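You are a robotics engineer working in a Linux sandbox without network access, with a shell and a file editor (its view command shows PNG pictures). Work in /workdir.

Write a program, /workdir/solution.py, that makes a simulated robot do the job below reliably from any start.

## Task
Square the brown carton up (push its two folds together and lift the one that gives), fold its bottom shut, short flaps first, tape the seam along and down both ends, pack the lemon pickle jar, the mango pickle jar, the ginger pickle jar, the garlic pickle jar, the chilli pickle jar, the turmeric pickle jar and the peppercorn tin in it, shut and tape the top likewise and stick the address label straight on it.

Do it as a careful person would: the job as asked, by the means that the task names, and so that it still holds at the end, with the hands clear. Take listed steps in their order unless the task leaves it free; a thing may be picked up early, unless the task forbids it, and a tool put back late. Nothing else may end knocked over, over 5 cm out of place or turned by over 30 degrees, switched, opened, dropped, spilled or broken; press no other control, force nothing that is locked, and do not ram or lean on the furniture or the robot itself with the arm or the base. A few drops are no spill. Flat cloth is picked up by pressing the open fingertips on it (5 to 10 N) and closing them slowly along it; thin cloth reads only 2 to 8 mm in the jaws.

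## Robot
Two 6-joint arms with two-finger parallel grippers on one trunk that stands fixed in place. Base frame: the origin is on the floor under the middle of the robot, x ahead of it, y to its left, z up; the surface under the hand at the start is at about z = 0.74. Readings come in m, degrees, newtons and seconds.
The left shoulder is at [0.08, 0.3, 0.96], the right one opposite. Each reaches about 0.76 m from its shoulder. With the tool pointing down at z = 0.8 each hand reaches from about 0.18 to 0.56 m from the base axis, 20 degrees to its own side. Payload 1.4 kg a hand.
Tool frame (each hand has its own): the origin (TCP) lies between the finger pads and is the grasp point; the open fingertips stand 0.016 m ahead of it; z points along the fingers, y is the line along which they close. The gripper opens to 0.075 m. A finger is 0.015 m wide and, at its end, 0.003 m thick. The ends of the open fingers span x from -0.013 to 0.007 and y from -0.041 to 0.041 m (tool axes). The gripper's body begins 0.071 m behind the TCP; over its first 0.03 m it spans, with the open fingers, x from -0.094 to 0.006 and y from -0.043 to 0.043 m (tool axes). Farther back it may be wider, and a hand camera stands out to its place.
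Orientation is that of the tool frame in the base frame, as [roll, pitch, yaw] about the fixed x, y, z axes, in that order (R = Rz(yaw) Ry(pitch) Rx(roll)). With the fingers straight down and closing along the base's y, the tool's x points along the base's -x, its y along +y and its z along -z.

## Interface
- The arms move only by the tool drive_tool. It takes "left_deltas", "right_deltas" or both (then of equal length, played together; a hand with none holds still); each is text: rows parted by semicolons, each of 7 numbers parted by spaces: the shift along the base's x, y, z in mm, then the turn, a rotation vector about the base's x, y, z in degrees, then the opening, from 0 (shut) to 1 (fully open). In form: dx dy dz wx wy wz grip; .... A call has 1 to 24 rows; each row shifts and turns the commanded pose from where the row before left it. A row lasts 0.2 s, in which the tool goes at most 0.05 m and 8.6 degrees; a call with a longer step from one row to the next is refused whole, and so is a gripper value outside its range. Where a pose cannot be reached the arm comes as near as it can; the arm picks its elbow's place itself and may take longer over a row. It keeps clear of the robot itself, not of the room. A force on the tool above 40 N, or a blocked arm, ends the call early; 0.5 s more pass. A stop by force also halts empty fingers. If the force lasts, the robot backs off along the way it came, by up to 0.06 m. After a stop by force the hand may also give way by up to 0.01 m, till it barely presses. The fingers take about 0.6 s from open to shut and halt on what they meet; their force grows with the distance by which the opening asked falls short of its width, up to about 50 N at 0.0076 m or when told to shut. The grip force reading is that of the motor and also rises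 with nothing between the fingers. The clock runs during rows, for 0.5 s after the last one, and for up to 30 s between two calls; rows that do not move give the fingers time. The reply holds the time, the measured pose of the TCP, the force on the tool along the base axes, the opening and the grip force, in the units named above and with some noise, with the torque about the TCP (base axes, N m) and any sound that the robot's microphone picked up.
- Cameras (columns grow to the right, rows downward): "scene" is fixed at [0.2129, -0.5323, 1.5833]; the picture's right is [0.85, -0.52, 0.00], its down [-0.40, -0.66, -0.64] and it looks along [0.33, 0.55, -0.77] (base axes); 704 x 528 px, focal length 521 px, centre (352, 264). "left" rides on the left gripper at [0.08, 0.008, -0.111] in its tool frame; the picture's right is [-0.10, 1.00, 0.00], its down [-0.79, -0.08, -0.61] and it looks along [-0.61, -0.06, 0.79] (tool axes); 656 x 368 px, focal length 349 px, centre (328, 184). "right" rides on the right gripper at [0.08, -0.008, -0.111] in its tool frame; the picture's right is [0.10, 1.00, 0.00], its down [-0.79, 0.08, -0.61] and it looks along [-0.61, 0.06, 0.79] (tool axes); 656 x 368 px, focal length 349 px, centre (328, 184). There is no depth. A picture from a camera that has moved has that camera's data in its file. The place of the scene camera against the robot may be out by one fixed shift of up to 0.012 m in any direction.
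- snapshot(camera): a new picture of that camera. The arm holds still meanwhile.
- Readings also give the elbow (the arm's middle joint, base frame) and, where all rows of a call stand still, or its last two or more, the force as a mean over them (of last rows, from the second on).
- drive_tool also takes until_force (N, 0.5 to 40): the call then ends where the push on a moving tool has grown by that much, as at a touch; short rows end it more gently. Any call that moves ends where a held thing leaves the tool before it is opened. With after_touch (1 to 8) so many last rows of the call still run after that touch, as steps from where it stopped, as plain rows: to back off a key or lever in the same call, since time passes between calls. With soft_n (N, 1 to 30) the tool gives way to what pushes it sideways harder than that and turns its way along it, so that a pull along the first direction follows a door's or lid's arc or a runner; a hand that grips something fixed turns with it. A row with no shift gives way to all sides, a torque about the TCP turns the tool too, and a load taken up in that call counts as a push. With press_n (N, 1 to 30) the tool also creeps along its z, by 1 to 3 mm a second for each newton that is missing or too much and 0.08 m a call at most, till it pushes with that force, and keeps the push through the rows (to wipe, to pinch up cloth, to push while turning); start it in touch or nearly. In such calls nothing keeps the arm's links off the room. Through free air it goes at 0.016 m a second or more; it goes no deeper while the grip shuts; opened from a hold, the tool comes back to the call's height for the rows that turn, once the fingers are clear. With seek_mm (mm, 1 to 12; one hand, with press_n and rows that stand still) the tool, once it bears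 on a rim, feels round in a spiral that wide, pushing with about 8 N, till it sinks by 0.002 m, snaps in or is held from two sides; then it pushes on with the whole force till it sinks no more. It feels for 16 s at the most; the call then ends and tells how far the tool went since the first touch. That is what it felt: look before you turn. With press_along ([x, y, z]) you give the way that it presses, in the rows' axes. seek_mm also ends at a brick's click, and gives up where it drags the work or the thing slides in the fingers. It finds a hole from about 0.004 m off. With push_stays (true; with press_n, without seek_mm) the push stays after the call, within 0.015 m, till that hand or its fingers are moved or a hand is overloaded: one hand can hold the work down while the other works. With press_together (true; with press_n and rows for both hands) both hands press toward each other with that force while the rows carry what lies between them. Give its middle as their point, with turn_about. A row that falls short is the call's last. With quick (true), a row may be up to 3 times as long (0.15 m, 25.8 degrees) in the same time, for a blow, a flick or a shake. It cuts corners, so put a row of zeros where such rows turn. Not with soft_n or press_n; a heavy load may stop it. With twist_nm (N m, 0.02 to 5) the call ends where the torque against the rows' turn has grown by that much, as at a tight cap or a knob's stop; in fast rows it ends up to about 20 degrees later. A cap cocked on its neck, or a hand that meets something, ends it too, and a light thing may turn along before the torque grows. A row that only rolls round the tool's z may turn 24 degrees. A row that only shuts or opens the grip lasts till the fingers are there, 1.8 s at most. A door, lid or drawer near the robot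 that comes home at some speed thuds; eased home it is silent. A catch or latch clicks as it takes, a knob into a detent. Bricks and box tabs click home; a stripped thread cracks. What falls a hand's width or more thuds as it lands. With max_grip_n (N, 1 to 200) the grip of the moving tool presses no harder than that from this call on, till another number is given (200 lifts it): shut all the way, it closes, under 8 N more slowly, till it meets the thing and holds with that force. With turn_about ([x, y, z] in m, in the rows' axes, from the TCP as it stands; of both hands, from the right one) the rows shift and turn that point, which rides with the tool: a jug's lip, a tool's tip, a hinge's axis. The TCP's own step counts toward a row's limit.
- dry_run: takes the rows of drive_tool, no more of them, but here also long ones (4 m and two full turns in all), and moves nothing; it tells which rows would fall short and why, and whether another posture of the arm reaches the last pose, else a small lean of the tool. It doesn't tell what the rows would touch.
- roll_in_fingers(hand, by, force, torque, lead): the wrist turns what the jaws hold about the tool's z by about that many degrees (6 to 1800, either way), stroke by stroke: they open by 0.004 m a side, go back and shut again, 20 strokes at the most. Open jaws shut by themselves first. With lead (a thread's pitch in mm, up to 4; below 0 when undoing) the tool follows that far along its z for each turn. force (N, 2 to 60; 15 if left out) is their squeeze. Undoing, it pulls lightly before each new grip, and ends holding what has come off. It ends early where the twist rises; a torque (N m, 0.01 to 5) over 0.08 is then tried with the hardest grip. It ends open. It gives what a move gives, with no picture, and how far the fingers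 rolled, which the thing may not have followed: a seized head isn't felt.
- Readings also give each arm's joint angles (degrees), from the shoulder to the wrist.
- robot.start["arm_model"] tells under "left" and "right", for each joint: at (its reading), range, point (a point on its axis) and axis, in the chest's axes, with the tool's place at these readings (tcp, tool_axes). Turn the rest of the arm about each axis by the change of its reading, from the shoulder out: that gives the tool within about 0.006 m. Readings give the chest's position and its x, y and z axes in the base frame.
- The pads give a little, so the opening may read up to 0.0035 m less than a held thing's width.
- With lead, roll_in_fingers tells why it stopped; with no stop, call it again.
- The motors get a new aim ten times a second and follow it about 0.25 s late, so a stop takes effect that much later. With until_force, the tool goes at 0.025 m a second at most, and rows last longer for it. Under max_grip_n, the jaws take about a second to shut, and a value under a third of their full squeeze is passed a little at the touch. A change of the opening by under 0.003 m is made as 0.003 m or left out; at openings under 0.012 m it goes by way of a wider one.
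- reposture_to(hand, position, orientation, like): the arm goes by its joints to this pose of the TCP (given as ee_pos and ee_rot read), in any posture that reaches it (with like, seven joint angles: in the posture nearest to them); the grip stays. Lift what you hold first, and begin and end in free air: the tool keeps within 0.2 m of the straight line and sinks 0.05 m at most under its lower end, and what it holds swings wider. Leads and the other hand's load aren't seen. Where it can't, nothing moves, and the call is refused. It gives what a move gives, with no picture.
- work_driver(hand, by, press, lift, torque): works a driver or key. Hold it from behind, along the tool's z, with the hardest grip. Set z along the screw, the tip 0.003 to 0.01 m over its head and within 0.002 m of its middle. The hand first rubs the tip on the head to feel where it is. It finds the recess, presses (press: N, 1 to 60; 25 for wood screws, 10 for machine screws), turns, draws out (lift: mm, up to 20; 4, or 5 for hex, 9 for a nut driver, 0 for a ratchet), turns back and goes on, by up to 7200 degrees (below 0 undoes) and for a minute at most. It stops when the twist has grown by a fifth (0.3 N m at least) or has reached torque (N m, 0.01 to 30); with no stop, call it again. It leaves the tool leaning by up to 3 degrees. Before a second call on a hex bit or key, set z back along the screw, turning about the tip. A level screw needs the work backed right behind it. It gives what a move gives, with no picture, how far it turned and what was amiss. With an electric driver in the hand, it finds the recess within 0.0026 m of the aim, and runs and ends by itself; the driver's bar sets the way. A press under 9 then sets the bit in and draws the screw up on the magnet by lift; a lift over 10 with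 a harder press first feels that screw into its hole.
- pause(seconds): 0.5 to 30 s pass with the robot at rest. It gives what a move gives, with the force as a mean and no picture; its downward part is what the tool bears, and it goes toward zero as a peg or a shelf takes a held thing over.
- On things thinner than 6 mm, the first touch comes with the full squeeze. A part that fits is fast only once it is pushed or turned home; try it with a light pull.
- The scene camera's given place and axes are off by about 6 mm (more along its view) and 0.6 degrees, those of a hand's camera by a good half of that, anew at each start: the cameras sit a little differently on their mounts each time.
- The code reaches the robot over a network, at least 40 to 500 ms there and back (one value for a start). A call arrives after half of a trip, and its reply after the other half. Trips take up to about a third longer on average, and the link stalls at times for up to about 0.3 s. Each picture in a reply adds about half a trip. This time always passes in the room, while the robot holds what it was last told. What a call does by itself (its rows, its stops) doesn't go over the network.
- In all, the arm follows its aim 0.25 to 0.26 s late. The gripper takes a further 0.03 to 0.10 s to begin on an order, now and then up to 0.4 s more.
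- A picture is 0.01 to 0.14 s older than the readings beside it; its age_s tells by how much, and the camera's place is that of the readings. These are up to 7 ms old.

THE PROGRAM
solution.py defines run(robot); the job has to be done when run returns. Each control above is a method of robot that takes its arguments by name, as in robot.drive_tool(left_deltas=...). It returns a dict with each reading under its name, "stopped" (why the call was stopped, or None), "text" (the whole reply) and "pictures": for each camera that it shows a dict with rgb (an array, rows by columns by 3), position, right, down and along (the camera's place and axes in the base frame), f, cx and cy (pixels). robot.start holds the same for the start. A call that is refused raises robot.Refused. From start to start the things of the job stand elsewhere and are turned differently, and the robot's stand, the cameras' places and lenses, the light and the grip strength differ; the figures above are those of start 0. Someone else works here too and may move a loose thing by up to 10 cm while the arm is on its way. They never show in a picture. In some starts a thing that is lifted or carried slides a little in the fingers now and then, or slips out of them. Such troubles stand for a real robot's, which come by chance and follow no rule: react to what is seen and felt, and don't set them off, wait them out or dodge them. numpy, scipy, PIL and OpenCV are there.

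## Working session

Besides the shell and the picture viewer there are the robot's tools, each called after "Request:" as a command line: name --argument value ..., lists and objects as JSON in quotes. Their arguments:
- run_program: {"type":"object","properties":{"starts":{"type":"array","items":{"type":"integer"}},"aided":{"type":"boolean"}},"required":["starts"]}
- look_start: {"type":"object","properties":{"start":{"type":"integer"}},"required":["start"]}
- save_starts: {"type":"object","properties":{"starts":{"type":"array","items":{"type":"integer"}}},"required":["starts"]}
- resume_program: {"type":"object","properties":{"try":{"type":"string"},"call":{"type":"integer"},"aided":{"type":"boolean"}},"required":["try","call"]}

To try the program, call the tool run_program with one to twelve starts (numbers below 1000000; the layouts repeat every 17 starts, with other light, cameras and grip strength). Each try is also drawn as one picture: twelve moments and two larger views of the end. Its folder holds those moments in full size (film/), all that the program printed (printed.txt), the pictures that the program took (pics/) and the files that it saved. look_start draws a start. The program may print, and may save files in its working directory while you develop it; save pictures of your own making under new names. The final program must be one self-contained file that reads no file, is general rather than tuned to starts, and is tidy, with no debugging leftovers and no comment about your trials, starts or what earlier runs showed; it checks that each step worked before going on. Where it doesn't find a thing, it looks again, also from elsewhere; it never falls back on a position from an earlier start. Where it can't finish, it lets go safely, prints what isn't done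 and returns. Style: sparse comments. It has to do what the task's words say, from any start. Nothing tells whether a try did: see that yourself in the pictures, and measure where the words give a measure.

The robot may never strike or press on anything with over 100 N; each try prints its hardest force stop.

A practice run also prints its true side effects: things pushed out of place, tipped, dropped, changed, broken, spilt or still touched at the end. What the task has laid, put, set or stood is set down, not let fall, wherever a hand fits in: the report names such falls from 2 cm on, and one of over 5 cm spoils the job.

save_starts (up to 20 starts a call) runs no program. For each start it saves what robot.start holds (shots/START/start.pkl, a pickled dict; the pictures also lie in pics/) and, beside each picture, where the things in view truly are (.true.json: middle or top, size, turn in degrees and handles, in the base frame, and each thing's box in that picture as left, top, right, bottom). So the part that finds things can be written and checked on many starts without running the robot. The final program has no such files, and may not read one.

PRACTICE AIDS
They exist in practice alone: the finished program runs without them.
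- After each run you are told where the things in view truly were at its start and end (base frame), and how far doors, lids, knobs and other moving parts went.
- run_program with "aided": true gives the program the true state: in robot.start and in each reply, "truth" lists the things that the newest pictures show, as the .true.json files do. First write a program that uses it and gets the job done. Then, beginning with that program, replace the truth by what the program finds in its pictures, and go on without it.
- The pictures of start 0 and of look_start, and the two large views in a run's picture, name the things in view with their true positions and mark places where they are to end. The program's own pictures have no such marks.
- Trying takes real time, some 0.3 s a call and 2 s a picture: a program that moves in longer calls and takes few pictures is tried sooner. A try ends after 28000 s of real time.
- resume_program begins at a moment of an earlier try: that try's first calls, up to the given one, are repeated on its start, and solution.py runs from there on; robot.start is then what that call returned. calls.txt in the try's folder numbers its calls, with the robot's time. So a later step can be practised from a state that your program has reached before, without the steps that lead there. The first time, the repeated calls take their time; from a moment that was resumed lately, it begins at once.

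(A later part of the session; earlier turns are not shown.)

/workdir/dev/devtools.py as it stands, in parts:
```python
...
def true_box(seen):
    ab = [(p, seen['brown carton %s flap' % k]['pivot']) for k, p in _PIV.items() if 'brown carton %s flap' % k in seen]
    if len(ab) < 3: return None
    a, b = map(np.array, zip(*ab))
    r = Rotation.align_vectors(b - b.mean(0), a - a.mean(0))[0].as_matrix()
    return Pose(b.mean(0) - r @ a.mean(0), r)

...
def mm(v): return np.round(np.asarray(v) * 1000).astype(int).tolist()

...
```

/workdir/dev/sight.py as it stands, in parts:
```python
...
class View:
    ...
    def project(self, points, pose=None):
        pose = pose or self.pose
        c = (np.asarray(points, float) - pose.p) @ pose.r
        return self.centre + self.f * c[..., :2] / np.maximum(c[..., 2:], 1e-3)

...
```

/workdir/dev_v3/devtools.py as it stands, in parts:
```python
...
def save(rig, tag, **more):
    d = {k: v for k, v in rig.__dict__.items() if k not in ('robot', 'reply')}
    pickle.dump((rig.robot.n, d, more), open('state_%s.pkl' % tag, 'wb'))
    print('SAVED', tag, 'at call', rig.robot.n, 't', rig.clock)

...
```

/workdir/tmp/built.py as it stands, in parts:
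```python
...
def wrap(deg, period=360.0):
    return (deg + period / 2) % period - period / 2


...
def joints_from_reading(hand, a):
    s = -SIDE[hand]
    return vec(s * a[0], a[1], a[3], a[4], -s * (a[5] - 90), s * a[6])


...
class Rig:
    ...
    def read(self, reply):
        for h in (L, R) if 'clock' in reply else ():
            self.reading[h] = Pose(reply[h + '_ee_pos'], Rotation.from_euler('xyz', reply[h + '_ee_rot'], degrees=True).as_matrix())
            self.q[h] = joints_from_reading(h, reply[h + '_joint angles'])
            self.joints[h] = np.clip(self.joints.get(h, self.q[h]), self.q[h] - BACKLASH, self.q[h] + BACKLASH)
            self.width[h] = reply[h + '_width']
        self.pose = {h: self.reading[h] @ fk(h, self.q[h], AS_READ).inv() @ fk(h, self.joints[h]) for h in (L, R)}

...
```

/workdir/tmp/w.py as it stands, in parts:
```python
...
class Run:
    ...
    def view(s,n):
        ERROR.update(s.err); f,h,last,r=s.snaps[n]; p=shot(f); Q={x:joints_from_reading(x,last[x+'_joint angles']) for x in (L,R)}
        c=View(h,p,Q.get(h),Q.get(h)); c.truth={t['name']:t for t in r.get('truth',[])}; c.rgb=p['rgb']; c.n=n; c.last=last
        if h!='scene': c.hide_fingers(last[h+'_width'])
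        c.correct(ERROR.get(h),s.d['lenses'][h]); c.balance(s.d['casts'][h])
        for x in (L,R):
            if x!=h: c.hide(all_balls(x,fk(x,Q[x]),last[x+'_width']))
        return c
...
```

View /workdir/tmp/m.png

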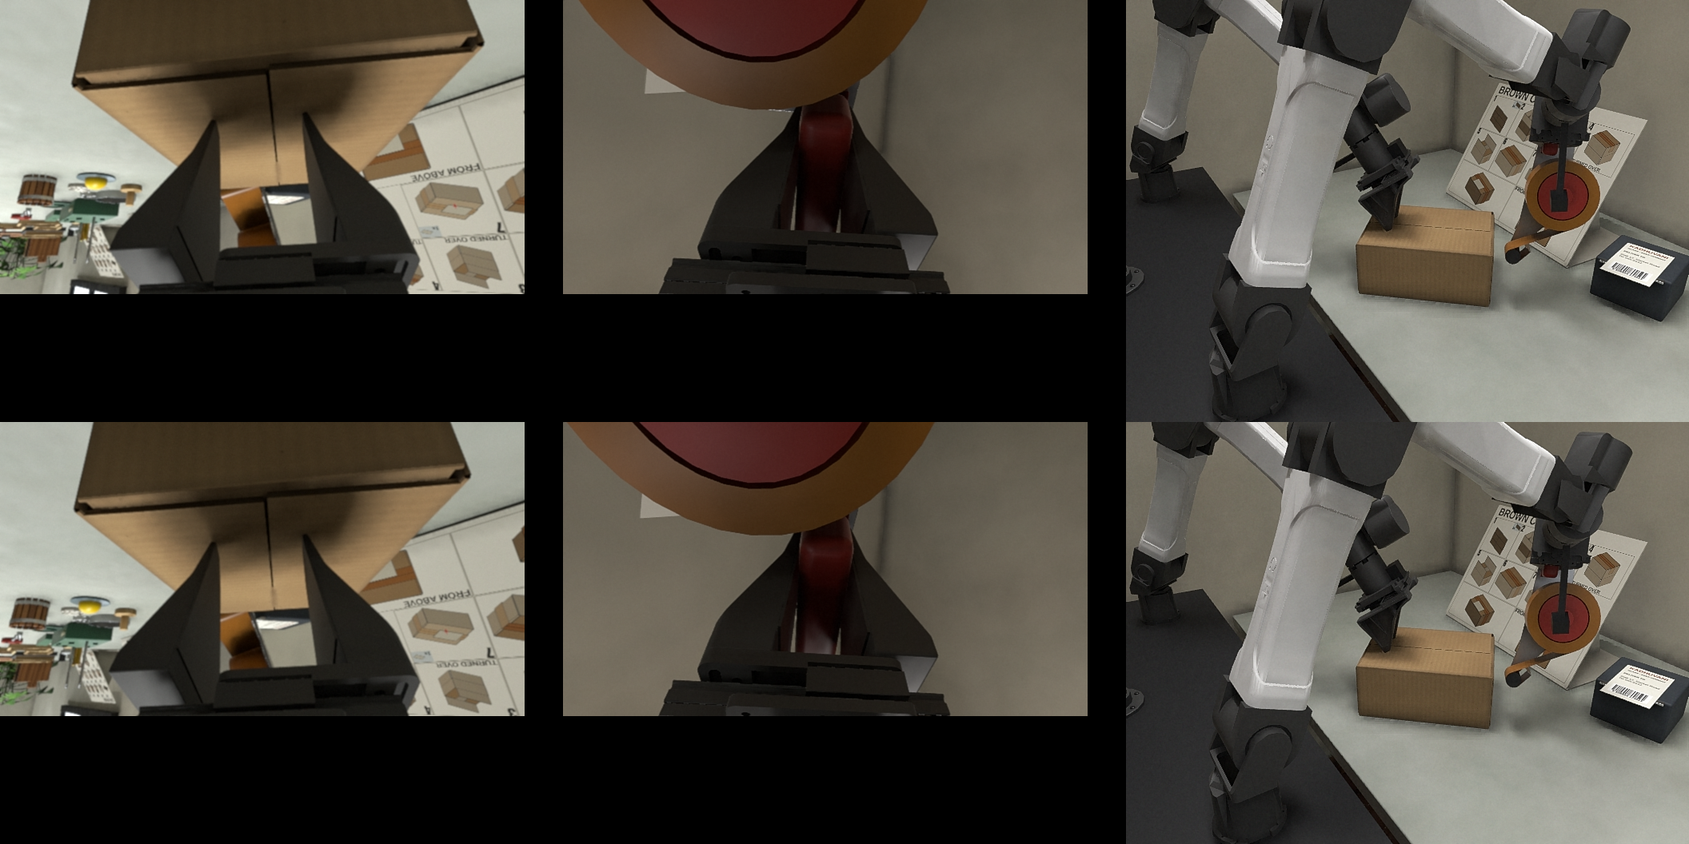

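```bash
cd /workdir/tmp; cat > z1.py <<'E'
from w import *
items=[('104_start14',644),('104_start14',689),('104_start6',542),('104_start4',530),('104_start14',630),('104_start2',515),('104_start3',563),('104_start4',561)]
ims=[]
for run,n in items:
    r=Run(run); ks=[k for k in r.snaps if r.snaps[k][1]=='scene']; k=min(ks,key=lambda k:abs(k-n)); v=r.view(k)
    pose=fk(R,joints_from_reading(R,v.last['right_joint angles'])); p=pose@HOLD.inv()@ROLLER
    u=v.project(p[None])[0] if hasattr(v,'project') else None
    x,y=int(u[0]),int(u[1]); im=Image.fromarray(v.rgb).crop((x-50,y-70,x+70,y+40)).resize((480,440),Image.LANCZOS); ImageDraw.Draw(im).text((5,5),'%s %d'%(run,k),fill='yellow'); ims.append(im)
M=Image.new('RGB',(480*4,440*2))
for i,im in enumerate(ims): M.paste(im,(480*(i%4),440*(i//4)))
M.save('m.png')
E
grep -n "def " ../dev/sight.py | head -30; python z1.py
```

```text
6:def sample(image, uv):
14:def plane(x0, x1, y0, y1, z, step):
19:def ramp(value, low, high):
26:    def __init__(self, name, shot, read=None, joints=None):
36:    def correct(self, arm, lens):
41:    def project(self, points, pose=None):
46:    def on_plane(self, uv, z):
50:    def miss(self, uv, point):
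54:    def hide_fingers(self, opening):
64:    def hide(self, balls):
71:    def table_colour(self):
77:    def balance(self, cast):
87:def contrast(image):
93:def edge_across(xx, xy, yy, c, s, full):
98:def discs(view, z, radius, area, least=0.5):
117:def rim_of(view, middle, radius):
141:def lying_merits(view, image, middles, yaw, size):
162:def lying(views, size, area):
179:def silhouette(view, solids, shrink=1):
189:def outline_match(view, quads, reach):
212:def cover(views, shade, model, starts, steps, spread, shrink=2, holes=0):
221:    def masks(v):
227:    def merit(v, start):
```

View /workdir/tmp/m.png

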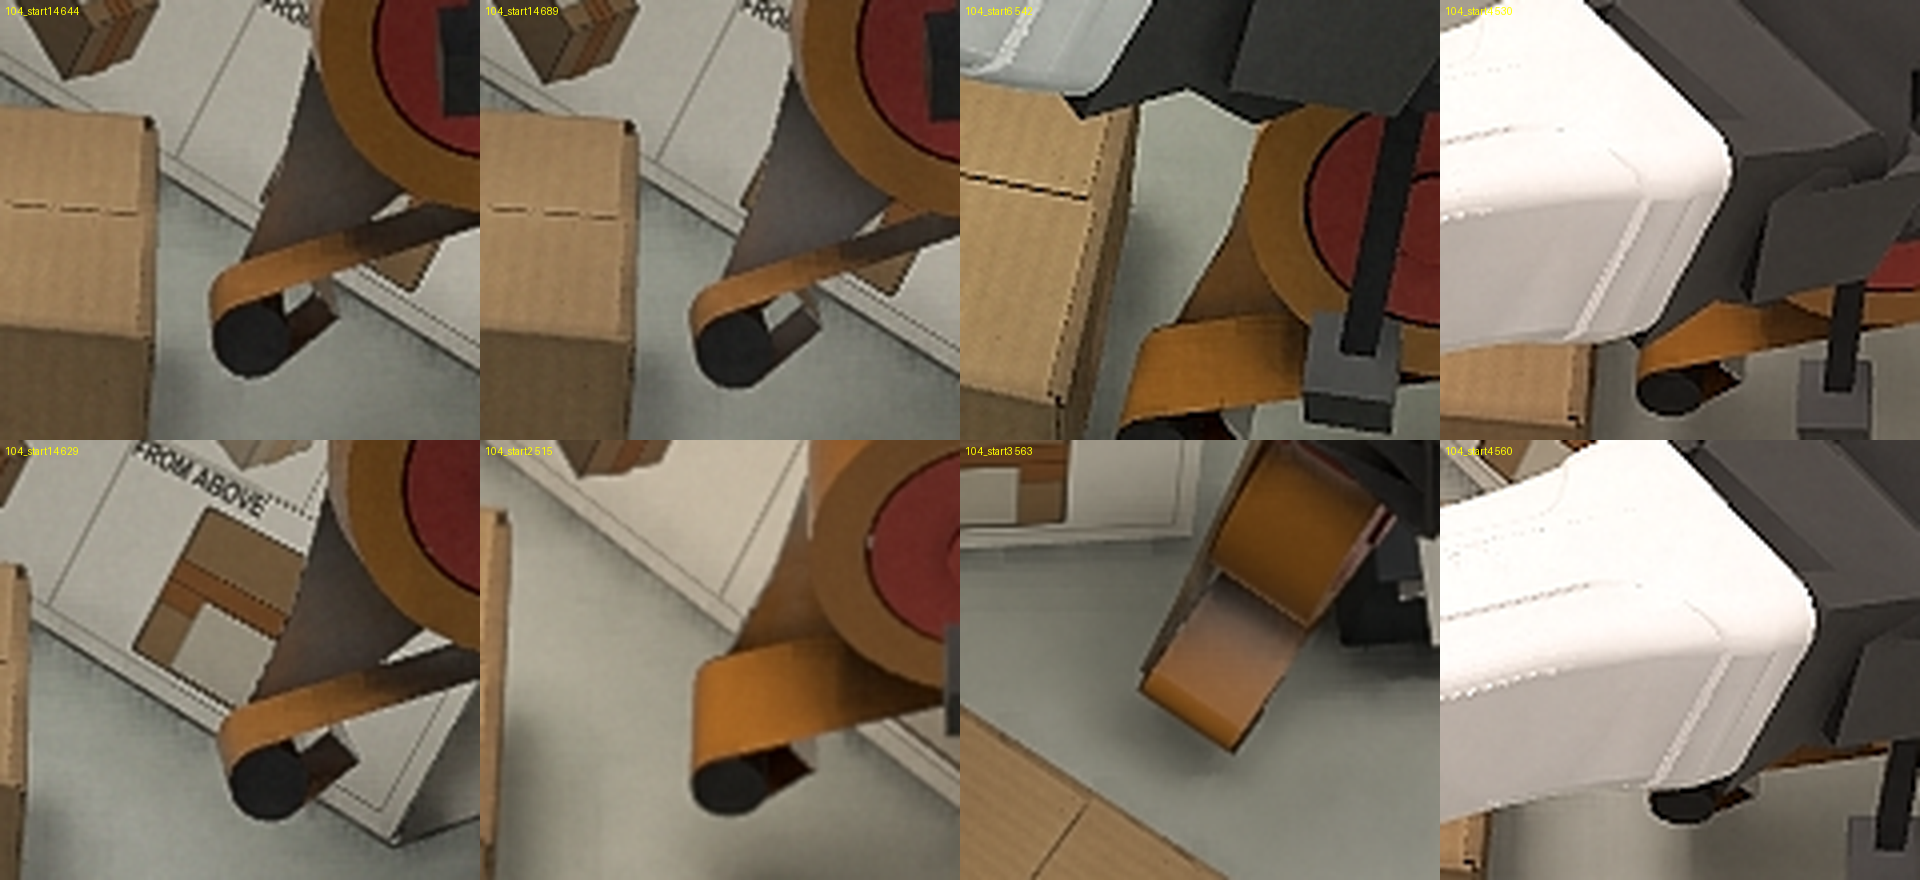

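```bash
cd /workdir/tmp; cat > z2.py <<'E'
from w import *
r=Run('104_start14')
for n in (629,644):
    print(n, r.snaps[n][1])
    for t in r.snaps[n][3]['truth']:
        if 'gun' in t['name'] or 'tape' in t['name'] or t['name']=='brown carton': print('  ',t)
E
python z2.py; sed -n 1,60p ../runs/104_start14/printed.txt | cut -c1-200; grep -n "#6[34]" ../runs/104_start14/moves.txt | cut -c1-150; grep -n "#52[0-9]" ../runs/104_start2/moves.txt | cut -c1-150
```

```text
629 scene
   {'name': 'brown carton', 'centre': [0.387, -0.117, 0.79], 'size': [0.22, 0.096, 0.004], 'yaw': 137.0, 'tilt': 90, 'foot_top_z': [0.742, 0.838]}
   {'name': 'red tape gun', 'centre': [0.613, -0.237, 0.969], 'size': [0.307, 0.125, 0.058], 'yaw': -151.0, 'tilt': 77, 'foot_top_z': [0.809, 1.129], 'handles': [[0.619, -0.215, 1.061]]}
644 scene
   {'name': 'brown carton', 'centre': [0.387, -0.117, 0.79], 'size': [0.22, 0.096, 0.004], 'yaw': 137.0, 'tilt': 90, 'foot_top_z': [0.742, 0.838]}
   {'name': 'red tape gun', 'centre': [0.578, -0.206, 0.965], 'size': [0.307, 0.125, 0.058], 'yaw': -147.0, 'tilt': 77, 'foot_top_z': [0.805, 1.124], 'handles': [[0.584, -0.182, 1.056]]}
Trouble: the ginger pickle jar does not reach the floor of the carton
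Trouble: the tape does not catch on the carton
Trouble: the tape does not catch on the carton
ABORTED
45:#63 l tip[307, 322, 835] miss[1, 0, 1] F[1, -1, -1] w75
46:#64 l tip[306, 321, 790] miss[2, 1, 1] F[0, 1, 1] w75
472:#630 r tip[616, -196, 971] miss[11, 3, 38] F[3, -1, -3] w22
473:#631 r tip[611, -188, 958] miss[11, 4, 41] F[3, -1, -4] w22
474:#632 r tip[607, -178, 965] miss[10, 3, 38] F[5, 0, -4] w22
475:#633 r tip[600, -171, 966] miss[10, 4, 38] F[7, 0, -5] w22
476:#634 r tip[593, -164, 966] miss[10, 3, 38] F[4, -1, -4] w22
477:#635 r tip[585, -156, 967] miss[11, 3, 38] F[5, 0, -5] w22
478:#636 r tip[582, -153, 970] miss[7, 7, 35] F[6, 0, -4] w22
479:#637 r tip[579, -151, 972] miss[3, 12, 32] F[8, 0, -4] w22
480:#638 r tip[576, -149, 975] miss[-2, 16, 28] F[5, -1, -3] w22
481:#639 r tip[578, -146, 990] miss[-21, 26, 14] F[0, -3, -6] w22
482:#640 r tip[574, -148, 1008] miss[-20, 26, 16] F[6, -3, -5] w22
483:#641 r tip[590, -172, 1000] miss[9, 3, 35] F[-8, 1, -6] w22
484:#645 l tip[393, -17, 858] miss[-2, 4, -11] F[-2, 2, 3] w46 r tip[579, -175, 971] miss[11, 3, 29] F[0, 0, -2] w22
485:#646 l tip[394, -18, 860] miss[-3, 6, -13] F[-1, 2, 3] w57 r tip[579, -175, 971] miss[11, 3, 29] F[-1, 0, -3] w22
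486:#647 l tip[379, -3, 950] miss[1, 1, 2] F[-3, 2, -3] w57 r tip[564, -194, 1025] miss[7, 2, 33] F[-1, 1, -7] w22
397:#520 r tip[601, -161, 966] miss[12, 6, 38] F[8, 0, -4] w22
398:#521 r tip[595, -152, 965] miss[11, 5, 40] F[4, -1, -4] w22
399:#522 r tip[592, -149, 969] miss[7, 9, 36] F[8, -1, -4] w22
400:#523 r tip[589, -147, 971] miss[3, 13, 34] F[7, -2, -4] w22
401:#524 r tip[590, -140, 990] miss[-22, 27, 16] F[0, -2, -5] w22
402:#525 r tip[587, -142, 1007] miss[-21, 25, 20] F[2, -2, -7] w22
403:#526 r tip[584, -146, 1014] miss[-20, 26, 21] F[9, -2, -5] w22
404:#527 r tip[583, -147, 1020] miss[-14, 21, 25] F[2, -1, -6] w22
405:#528 r tip[574, -142, 1029] miss[-5, 16, 24] F[0, -1, -4] w22
406:#529 r tip[553, -123, 1032] miss[6, 1, 3] F[4, 0, 3] w22
```

```bash
cd /workdir/tmp; cat > z3.py <<'E'
from w import *
for s in (2,3,4,5,6,7,9,11,13,14,15):
    r=Run('104_start%d'%s); notes=open('/workdir/runs/%s/notes.txt'%r.run).read().splitlines()
    for i,l in enumerate(notes):
        m=re.match(r'#(\d+) hold',l)
        if not m: continue
        n=int(m[1]); fail=any('catch' in x for x in notes[i:i+14]); v=r.view(n); g=v.truth.get('red tape gun'); c=v.truth.get('brown carton')
        G=fk(R,joints_from_reading(R,v.last['right_joint angles']))@HOLD.inv()
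        if not g or not c: print(s,n,fail,'-'); continue
        d=vec(*g['centre'])-g['handles'][0]; f=true_box(v.truth); cy=c['yaw']%180
        loc=rot(Z,cy).T
        print(s,n,'FAIL' if fail else 'ok  ','yaw %.0f tilt %s'%(wrap(g['yaw']-cy-90,180),g['tilt']),'d',mm(loc@d),'model d',mm(loc@G.r@vec(.093,.021,0)),'handle err',mm(loc@(g['handles'][0]-G.p)),'model axle',np.round(loc@G.r[:,2],2),'foot',g['foot_top_z'][0],notes[i-1][5:])
E
python z3.py
```

```text
2 224 ok   yaw 78 tilt 91 d [-10, -2, -94] model d [-13, 3, -94] handle err [-1, 10, -6] model axle [0.   1.   0.03] foot 0.877 seat 0.0356 19.55
2 515 ok   yaw -89 tilt 90 d [-10, 1, -94] model d [-13, 2, -94] handle err [0, 9, 1] model axle [0.01 1.   0.02] foot 0.806 seat 0.0436 22.4
3 233 ok   yaw 79 tilt 91 d [-11, -1, -95] model d [-13, 2, -94] handle err [0, 10, 1] model axle [-0.    1.    0.02] foot 0.882 seat 0.0434 20.3
3 563 ok   yaw 81 tilt 91 d [-11, -1, -95] model d [-13, 2, -94] handle err [-1, 10, 0] model axle [-0.    1.    0.02] foot 0.805 seat 0.0436 21.95
4 215 ok   yaw -86 tilt 90 d [-10, 1, -94] model d [-14, 2, -94] handle err [-3, 10, -3] model axle [-0.01  1.    0.02] foot 0.881 seat 0.0414 17.9
4 516 FAIL yaw -33 tilt 83 d [-10, 11, -94] model d [-14, 2, -94] handle err [-3, 5, -2] model axle [-0.01  1.    0.02] foot 0.8 seat 0.0418 11.12
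4 560 ok   yaw -86 tilt 90 d [-10, 1, -95] model d [-14, 1, -94] handle err [-3, 11, -3] model axle [-0.01  1.    0.02] foot 0.804 seat 0.0397 16.25
5 250 ok   yaw -83 tilt 89 d [-11, 1, -95] model d [-14, 2, -94] handle err [2, 6, -3] model axle [-0.01  1.    0.02] foot 0.881 seat 0.041 15.8
5 594 ok   yaw -89 tilt 90 d [-10, 0, -94] model d [-13, 2, -94] handle err [1, 6, -4] model axle [-0.01  1.    0.02] foot 0.798 seat 0.0394 17.12
6 207 ok   yaw 89 tilt 90 d [-10, 0, -94] model d [-14, 2, -94] handle err [-1, 12, -3] model axle [-0.01  1.    0.02] foot 0.879 seat 0.0406 17.84
6 528 FAIL yaw -17 tilt 75 d [-9, 24, -91] model d [-13, 0, -94] handle err [-2, -1, -3] model axle [-0.02  1.    0.01] foot 0.809 seat 0.0462 11.75
6 604 FAIL yaw -17 tilt 75 d [-9, 24, -91] model d [-13, 1, -94] handle err [-3, -2, 0] model axle [-0.02  1.    0.01] foot 0.806 seat 0.05 9.05
6 648 FAIL yaw -15 tilt 72 d [-9, 29, -91] model d [-13, 0, -94] handle err [-2, -6, -2] model axle [-0.02  1.    0.  ] foot 0.806 seat 0.048 3.95
7 235 ok   yaw -89 tilt 90 d [-9, 0, -95] model d [-13, 2, -94] handle err [-1, 9, 1] model axle [-0.    1.    0.02] foot 0.882 seat 0.044 22.43
7 542 FAIL yaw -27 tilt 82 d [-11, 13, -94] model d [-14, 2, -94] handle err [-2, 3, 1] model axle [0.01 1.   0.02] foot 0.807 seat 0.0456 16.4
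7 586 ok   yaw -87 tilt 90 d [-10, 1, -95] model d [-13, 2, -94] handle err [-3, 10, 1] model axle [0.   1.   0.02] foot 0.804 seat 0.0436 20.45
9 270 ok   yaw 62 tilt 92 d [-10, -5, -94] model d [-14, 2, -94] handle err [3, 4, -1] model axle [0.   1.   0.02] foot 0.886 seat 0.0398 17.51
9 582 ok   yaw 89 tilt 90 d [-9, 0, -95] model d [-13, 1, -94] handle err [3, 6, -2] model axle [-0.01  1.    0.02] foot 0.801 seat 0.039 16.25
11 230 ok   yaw 89 tilt 90 d [-10, 0, -95] model d [-13, 2, -94] handle err [3, 9, 1] model axle [0.01 1.   0.02] foot 0.883 seat 0.042 19.1
11 617 ok   yaw -90 tilt 90 d [-11, 0, -94] model d [-14, 2, -94] handle err [2, 8, 2] model axle [-0.02  1.    0.02] foot 0.807 seat 0.0436 17.93
13 307 ok   yaw 81 tilt 91 d [-10, 0, -94] model d [-13, 3, -94] handle err [1, 13, 3] model axle [-0.01  1.    0.03] foot 0.884 seat 0.0398 19.25
13 675 ok   yaw 88 tilt 90 d [-10, 1, -94] model d [-13, 3, -94] handle err [2, 12, 5] model axle [-0.    1.    0.03] foot 0.805 seat 0.0432 20.39
14 266 ok   yaw -83 tilt 90 d [-11, 1, -94] model d [-14, 2, -94] handle err [0, 7, 0] model axle [-0.01  1.    0.02] foot 0.882 seat 0.0398 17.75
14 629 FAIL yaw -18 tilt 77 d [-11, 20, -92] model d [-14, 1, -94] handle err [-1, -5, 3] model axle [-0.01  1.    0.02] foot 0.809 seat 0.054 23.12
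14 674 FAIL yaw -13 tilt 74 d [-12, 26, -91] model d [-13, 0, -94] handle err [-1, -8, 2] model axle [-0.04  1.    0.01] foot 0.808 seat 0.051 11.0
14 719 FAIL yaw -23 tilt 82 d [-12, 13, -93] model d [-14, 2, -94] handle err [0, 0, 1] model axle [-0.02  1.    0.02] foot 0.806 seat 0.046 18.5
15 194 ok   yaw 74 tilt 91 d [-12, -1, -94] model d [-14, 1, -94] handle err [2, 10, 6] model axle [0.   1.   0.01] foot 0.896 seat 0.046 20.12
15 515 ok   yaw 78 tilt 91 d [-11, -1, -94] model d [-14, 2, -94] handle err [1, 11, 4] model axle [0.02 1.   0.02] foot 0.811 seat 0.0434 19.7
```

```bash
cd /workdir; cat dev/kin.py | sed -n 95,215p; cat dev/shape.py
```

```text
BACKLASH = vec(0.155, 0.06, 0.03, 0.03, 0.07, 0.06)

# How far each arm's joints (degrees) and foot (m) lie from where they are read, and whether it sags; the survey finds it.
AS_READ = np.zeros(10)
ERROR = {L: AS_READ, R: AS_READ}


def joints_from_reading(hand, a):
    s = -SIDE[hand]
    return vec(s * a[0], a[1], a[3], a[4], -s * (a[5] - 90), s * a[6])


def reading_from_joints(hand, q):
    s = -SIDE[hand]
    return [s * q[0], q[1], 0.0, q[2], q[3], 90 - s * q[4], s * q[5]]


def _turn(i, deg):
    c, s = math.cos(math.radians(deg)), math.sin(math.radians(deg))
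    if i == 0:
        return np.array([[1, 0, 0], [0, c, -s], [0, s, c]])
    if i == 1:
        return np.array([[c, 0, s], [0, 1, 0], [-s, 0, c]])
    return np.array([[c, -s, 0], [s, c, 0], [0, 0, 1]])


def foot(hand):
    return vec(0.06, 0.3 * SIDE[hand], 0.96)


def offsets(q, error):
    sag = vec(0, 0.4 * math.sin(math.radians(q[1])) - 0.25, 0, 0.75 * math.sin(math.radians(q[1] + q[2] + q[3])), 0, 0)
    return error[:6] + error[9] * sag


def chain(hand, q, error=None):
    """The tool's pose, and a point on and the direction of each joint's axis."""
    error = ERROR[hand] if error is None else error
    q, base = q + offsets(q, error), foot(hand) + error[6:9]
    r1 = _turn(2, q[0])
    shoulder = base + 0.02 * r1[:, 0]
    r2 = r1 @ _turn(1, q[1])
    elbow = shoulder + UPPER * r2[:, 2]
    r3 = r2 @ _turn(1, q[2] - 90)
    pitch = elbow + r3 @ vec(0.245, 0, 0.06)
    r4 = r3 @ _turn(1, q[3])
    wrist = pitch + WRIST * r4[:, 0]
    r5 = r4 @ _turn(2, q[4])
    r6 = r5 @ _turn(0, q[5]) @ np.array([[0, 0, 1], [0, 1, 0], [-1, 0, 0]])
    points = np.array([base, shoulder, elbow, pitch, wrist, wrist])
    axes = np.array([Z, r1[:, 1], r1[:, 1], r1[:, 1], r4[:, 2], r5[:, 0]])
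    return Pose(wrist + r6 @ WRIST_TO_TCP, r6), points, axes


def fk(hand, q, error=None):
    return chain(hand, q, error)[0]


def ik(hand, pose, error=None):
    """Joint angles for a pose and the margin to the nearest joint limit in degrees (negative: out of reach)."""
    error = ERROR[hand] if error is None else error
    w = pose.p - pose.r @ WRIST_TO_TCP - foot(hand) - error[6:9]
    q1 = bearing(w)
    m = _turn(2, -q1) @ pose.r
    zx, zy, zz = m[:, 2]
    q5 = math.degrees(math.asin(max(-1.0, min(1.0, zy))))
    dip = math.degrees(math.atan2(-zz, zx))
    a = math.hypot(w[0], w[1]) - 0.02 - WRIST * math.cos(math.radians(dip))
    b = w[2] + WRIST * math.sin(math.radians(dip))
    d = math.hypot(a, b)
    c = (d * d - UPPER ** 2 - FORE ** 2) / (2 * UPPER * FORE)
    bend = math.acos(max(-1.0, min(1.0, c)))
    q2 = math.degrees(math.atan2(a, b) - math.atan2(FORE * math.sin(bend), UPPER + FORE * math.cos(bend)))
    q3 = math.degrees(bend) + FORE_TILT
    q4 = wrap(dip + 90 - q2 - q3)
    rest = (_turn(1, dip) @ _turn(2, q5)).T @ m
    q6 = math.degrees(math.atan2(rest[2, 1], rest[1, 1]))
    q = vec(q1, q2, q3, q4, q5, q6)
    q = q - offsets(q - error[:6], error)
    margin = min((q - Q_LOW).min(), (Q_HIGH - q).min(), (UPPER + FORE - 0.004 - d) * 500)
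    return q, margin


def jacobian(hand, q, point=None):
    pose, points, axes = chain(hand, q)
    p = pose.p if point is None else point
    return np.vstack([np.cross(axes, p - points).T, axes.T])


def tip_pose(point, r, tip=TIP):
    """The tool's pose that puts the fingertips at a point."""
    return Pose(np.asarray(point, float) - r @ tip, r)


STIFFNESS, LONGEST_LEAD = vec(80, 80, 80, 20, 10, 10), 0.118


def friction(q):
    """How many degrees each joint stays behind its command; the shoulder's grow with its load."""
    return vec(0.22, 0.5 + 0.65 * math.sin(math.radians(q[1])), 0.55, 0.3, 0.4, 0.35)


def loaded(hand, pose, force, point=None):
    """The command that makes the soft arm push with a force while it stands at the pose; a longer lead would count as a blocked arm."""
    q = ik(hand, pose)[0]
    give = jacobian(hand, q, point)[:3].T @ np.asarray(force, float) / STIFFNESS
    lead = np.linalg.norm(jacobian(hand, q)[:3] @ give)
    return fk(hand, q + np.degrees(give) / max(1.0, lead / LONGEST_LEAD))


def camera_mount(hand):
    s = SIDE[hand]
    axes = np.column_stack([(-0.097 * s, 0.995, 0), (-0.788, -0.077 * s, -0.611), (-0.608, -0.06 * s, 0.792)])
    return Pose((0.0803, 0.008 * s, -0.110), Rotation.from_matrix(axes).as_matrix())


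def viewing(hand, eye, target, below):
    """The tool's pose that puts its camera at `eye`, looking at `target`, the picture's down toward `below`."""
    along = unit(np.asarray(target, float) - eye)
    d = unit(np.asarray(below, float) - along * np.dot(below, along))
    return Pose(eye, np.column_stack([np.cross(d, along), d, along])) @ camera_mount(hand).inv()
from kin import *
import functools
import heapq
import itertools

TRUNK = (Pose((0.045, 0, 0.86)), vec(0.115, 0.48, 0.03))
TOP = (Pose((0.5, 0, TABLE - 0.5)), vec(0.34, 1.0, 0.5))
NO_BALLS = np.zeros((0, 4))


@functools.lru_cache(None)
def tool_balls(opening):
    """Balls (x, y, z, radius) that cover the gripper and its camera, in the tool's frame."""
    balls = []
    for side in (-1, 1):
        for back, reach, rib in ((0.002, 0.008, 0.003), (0.015, 0.014, 0.005), (0.03, 0.023, 0.008), (0.045, 0.035, 0.012),
                                 (0.06, 0.052, 0.016), (0.078, 0.08, 0.02)):
            r = rib / 2 + 0.001
            balls += [(x, side * (opening + rib) / 2, 0.016 - back, r) for x in np.linspace(0.007 - r, r - reach, 2 + int(reach / 0.02))]
    balls += [(x, y, -0.086, 0.016) for x in (-0.009, -0.044, -0.079) for y in (-0.03, 0, 0.03)]
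    balls += [(-0.044, 0, z, 0.036) for z in (-0.11, -0.14, -0.166)]
    return np.array(balls + [(0.02, 0, -0.11, 0.008), (0.045, 0, -0.11, 0.008), (0.08, 0, -0.111, 0.02)])


def moved(pose, balls):
    return np.column_stack([pose @ balls[:, :3], balls[:, 3]])


def hand_balls(pose, opening):
    return moved(pose, tool_balls(round(opening, 3)))


def link_balls(points, axes):
    _, shoulder, elbow, pitch, wrist, _ = points
    knee = elbow + 0.06 * np.cross(rot(axes[2], FORE_TILT) @ unit(pitch - elbow), axes[2])
    balls = [(*(shoulder + (elbow - shoulder) * t), 0.045) for t in (0.3, 0.55, 0.8, 1.0)]
    balls += [(*(knee + (pitch - knee) * t), 0.04) for t in (0.15, 0.45, 0.75)]
    return np.array(balls + [(*pitch, 0.045), (*(pitch + wrist) / 2, 0.045), (*wrist, 0.045), (*(wrist + 0.06 * axes[4]), 0.04)])


def arm_balls(hand, pose):
    return link_balls(*chain(hand, ik(hand, pose)[0])[1:])


def all_balls(hand, pose, opening=0.0):
    return np.vstack([hand_balls(pose, opening), arm_balls(hand, pose)])


def gap(a, b):
    return (np.linalg.norm(a[:, None, :3] - b[None, :, :3], axis=2) - a[:, None, 3] - b[None, :, 3]).min()


def clearance(points, radii, blocks):
    """The least distance of balls from blocks, each a frame and its half sizes."""
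    origins, axes, halves = (np.array(part) for part in zip(*((f.p, f.r, half) for f, half in blocks)))
    d = np.abs(np.einsum('...nbi,bij->...nbj', points[..., None, :] - origins, axes)) - halves
    return (np.linalg.norm(np.maximum(d, 0), axis=-1) + np.minimum(d.max(-1), 0) - radii[:, None]).min((-1, -2))


def beyond(point, normal):
    """The half space on the far side of an upright plane, as a block."""
    return Pose(point + normal, np.column_stack([normal, np.cross(Z, normal), Z])), vec(1, 2, 2)


def board(front, left=0.24):
    """The instruction board at the back of the table, as a block."""
    return Pose((front + 0.25, (left - 0.24) / 2, 0.9), rot(Y, 8)), vec(0.23, (left + 0.24) / 2, 0.18)


def eased(hand, pose, margin=8.0, about=TIP):
    """The pose, turned about a point of the tool as little as keeps the joints off their limits and the camera off the trunk."""
    def lack(turned):
        q, least = ik(hand, turned)
        lens = np.maximum(np.abs(turned @ vec(0.08, 0, -0.111) - TRUNK[0].p) - TRUNK[1], 0)
        return np.maximum(margin - np.r_[q - Q_LOW, Q_HIGH - q, least, 600 * (np.linalg.norm(lens) - 0.036)], 0)

    def misfit(v):
        return np.r_[np.degrees(v), 8 * lack(pose.turned(rexp(v), pose @ about))]

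    if not lack(pose).any():
        return pose
    return pose.turned(rexp(least_squares(misfit, np.zeros(3), x_scale=0.1, max_nfev=40).x), pose @ about)


def route(hand, start, goal, blocks, other, opening, held=NO_BALLS, spare=0.025):
    """Poses to swing through from start to goal, clear of the blocks and the other arm; None if there is no way."""
    carried = np.vstack([tool_balls(round(opening, 3)), held])
    weight = vec(1, 1, 0.7, 0.4, 0.35, 0.25)

    def room(q):
        pose, points, axes = chain(hand, q)
        arm = link_balls(points, axes)
        balls = np.vstack([moved(pose, carried), arm[4:]])
        free = min(clearance(balls[:, :3], balls[:, 3], blocks + [TRUNK, TOP]), gap(np.vstack([balls, arm[:4]]), other) - 0.025)
        return min(free, gap(balls[:len(carried)], arm[:3]))

    ends = [ik(hand, pose)[0] for pose in (start, goal)]
    near = [min(room(q), spare) - 0.002 for q in ends]
    if gap(moved(goal, carried), other) < 0:
        return None

    def fits(q):
        return room(q) > min([spare] + [least + 0.0008 * np.linalg.norm((q - end) * weight) for least, end in zip(near, ends)])

    def clear(a, b):
        ts = np.linspace(0, 1, 3 + int(np.linalg.norm((b - a) * weight) / 2.2))[1:-1]
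        return all(fits(a + (b - a) * t) for t in ts[np.argsort(np.arange(len(ts)) * 0.618 % 1)])

    if clear(*ends):
        return [goal]
    nodes, random = list(ends), np.random.default_rng(0)
    for pose, q in zip((start, goal), ends):
        away = [d * way for d in (0.04, 0.09, 0.15) for way in (Z, -pose.r[:, 2], unit(Z - pose.r[:, 2] + 1e-6))]
        nodes += [ik(hand, pose.shifted(v))[0] for v in away] + [q - vec(0, d, 0, 0, 0, 0) for d in (12, 24, 36)]
    known = {}
    for batch in range(4):
        for _ in range(40 * batch):
            t = random.choice([0, random.random(), 1])
            nodes.append(ends[0] + (ends[1] - ends[0]) * t + random.normal((0, -18, 0, 0, 0, 0), 15) * random.random() * 1.6)
        nodes = ends + [q for q in nodes[2:] if min((q - Q_LOW).min(), (Q_HIGH - q).min()) > 5 and fits(q)]
        length = np.linalg.norm((np.array(nodes)[:, None] - np.array(nodes)) * weight, axis=2) + 6
        queue, done = [(0.0, 0.0, [0])], set()
        while queue:
            _, cost, path = heapq.heappop(queue)
            i = path[-1]
            if i in done:
                continue
            if i:
                key = (tuple(nodes[path[-2]]), tuple(nodes[i]))
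                if key not in known:
                    known[key] = clear(nodes[path[-2]], nodes[i])
                if not known[key]:
                    continue
            if i == 1:
                return [fk(hand, nodes[k]) for k in path[1:-1]] + [goal]
            done.add(i)
            for k in np.r_[1, np.argsort(length[i])[1:14]]:
                if k not in done:
                    heapq.heappush(queue, (cost + length[i, k] + length[k, 1], cost + length[i, k], path + [k]))
    return None
```

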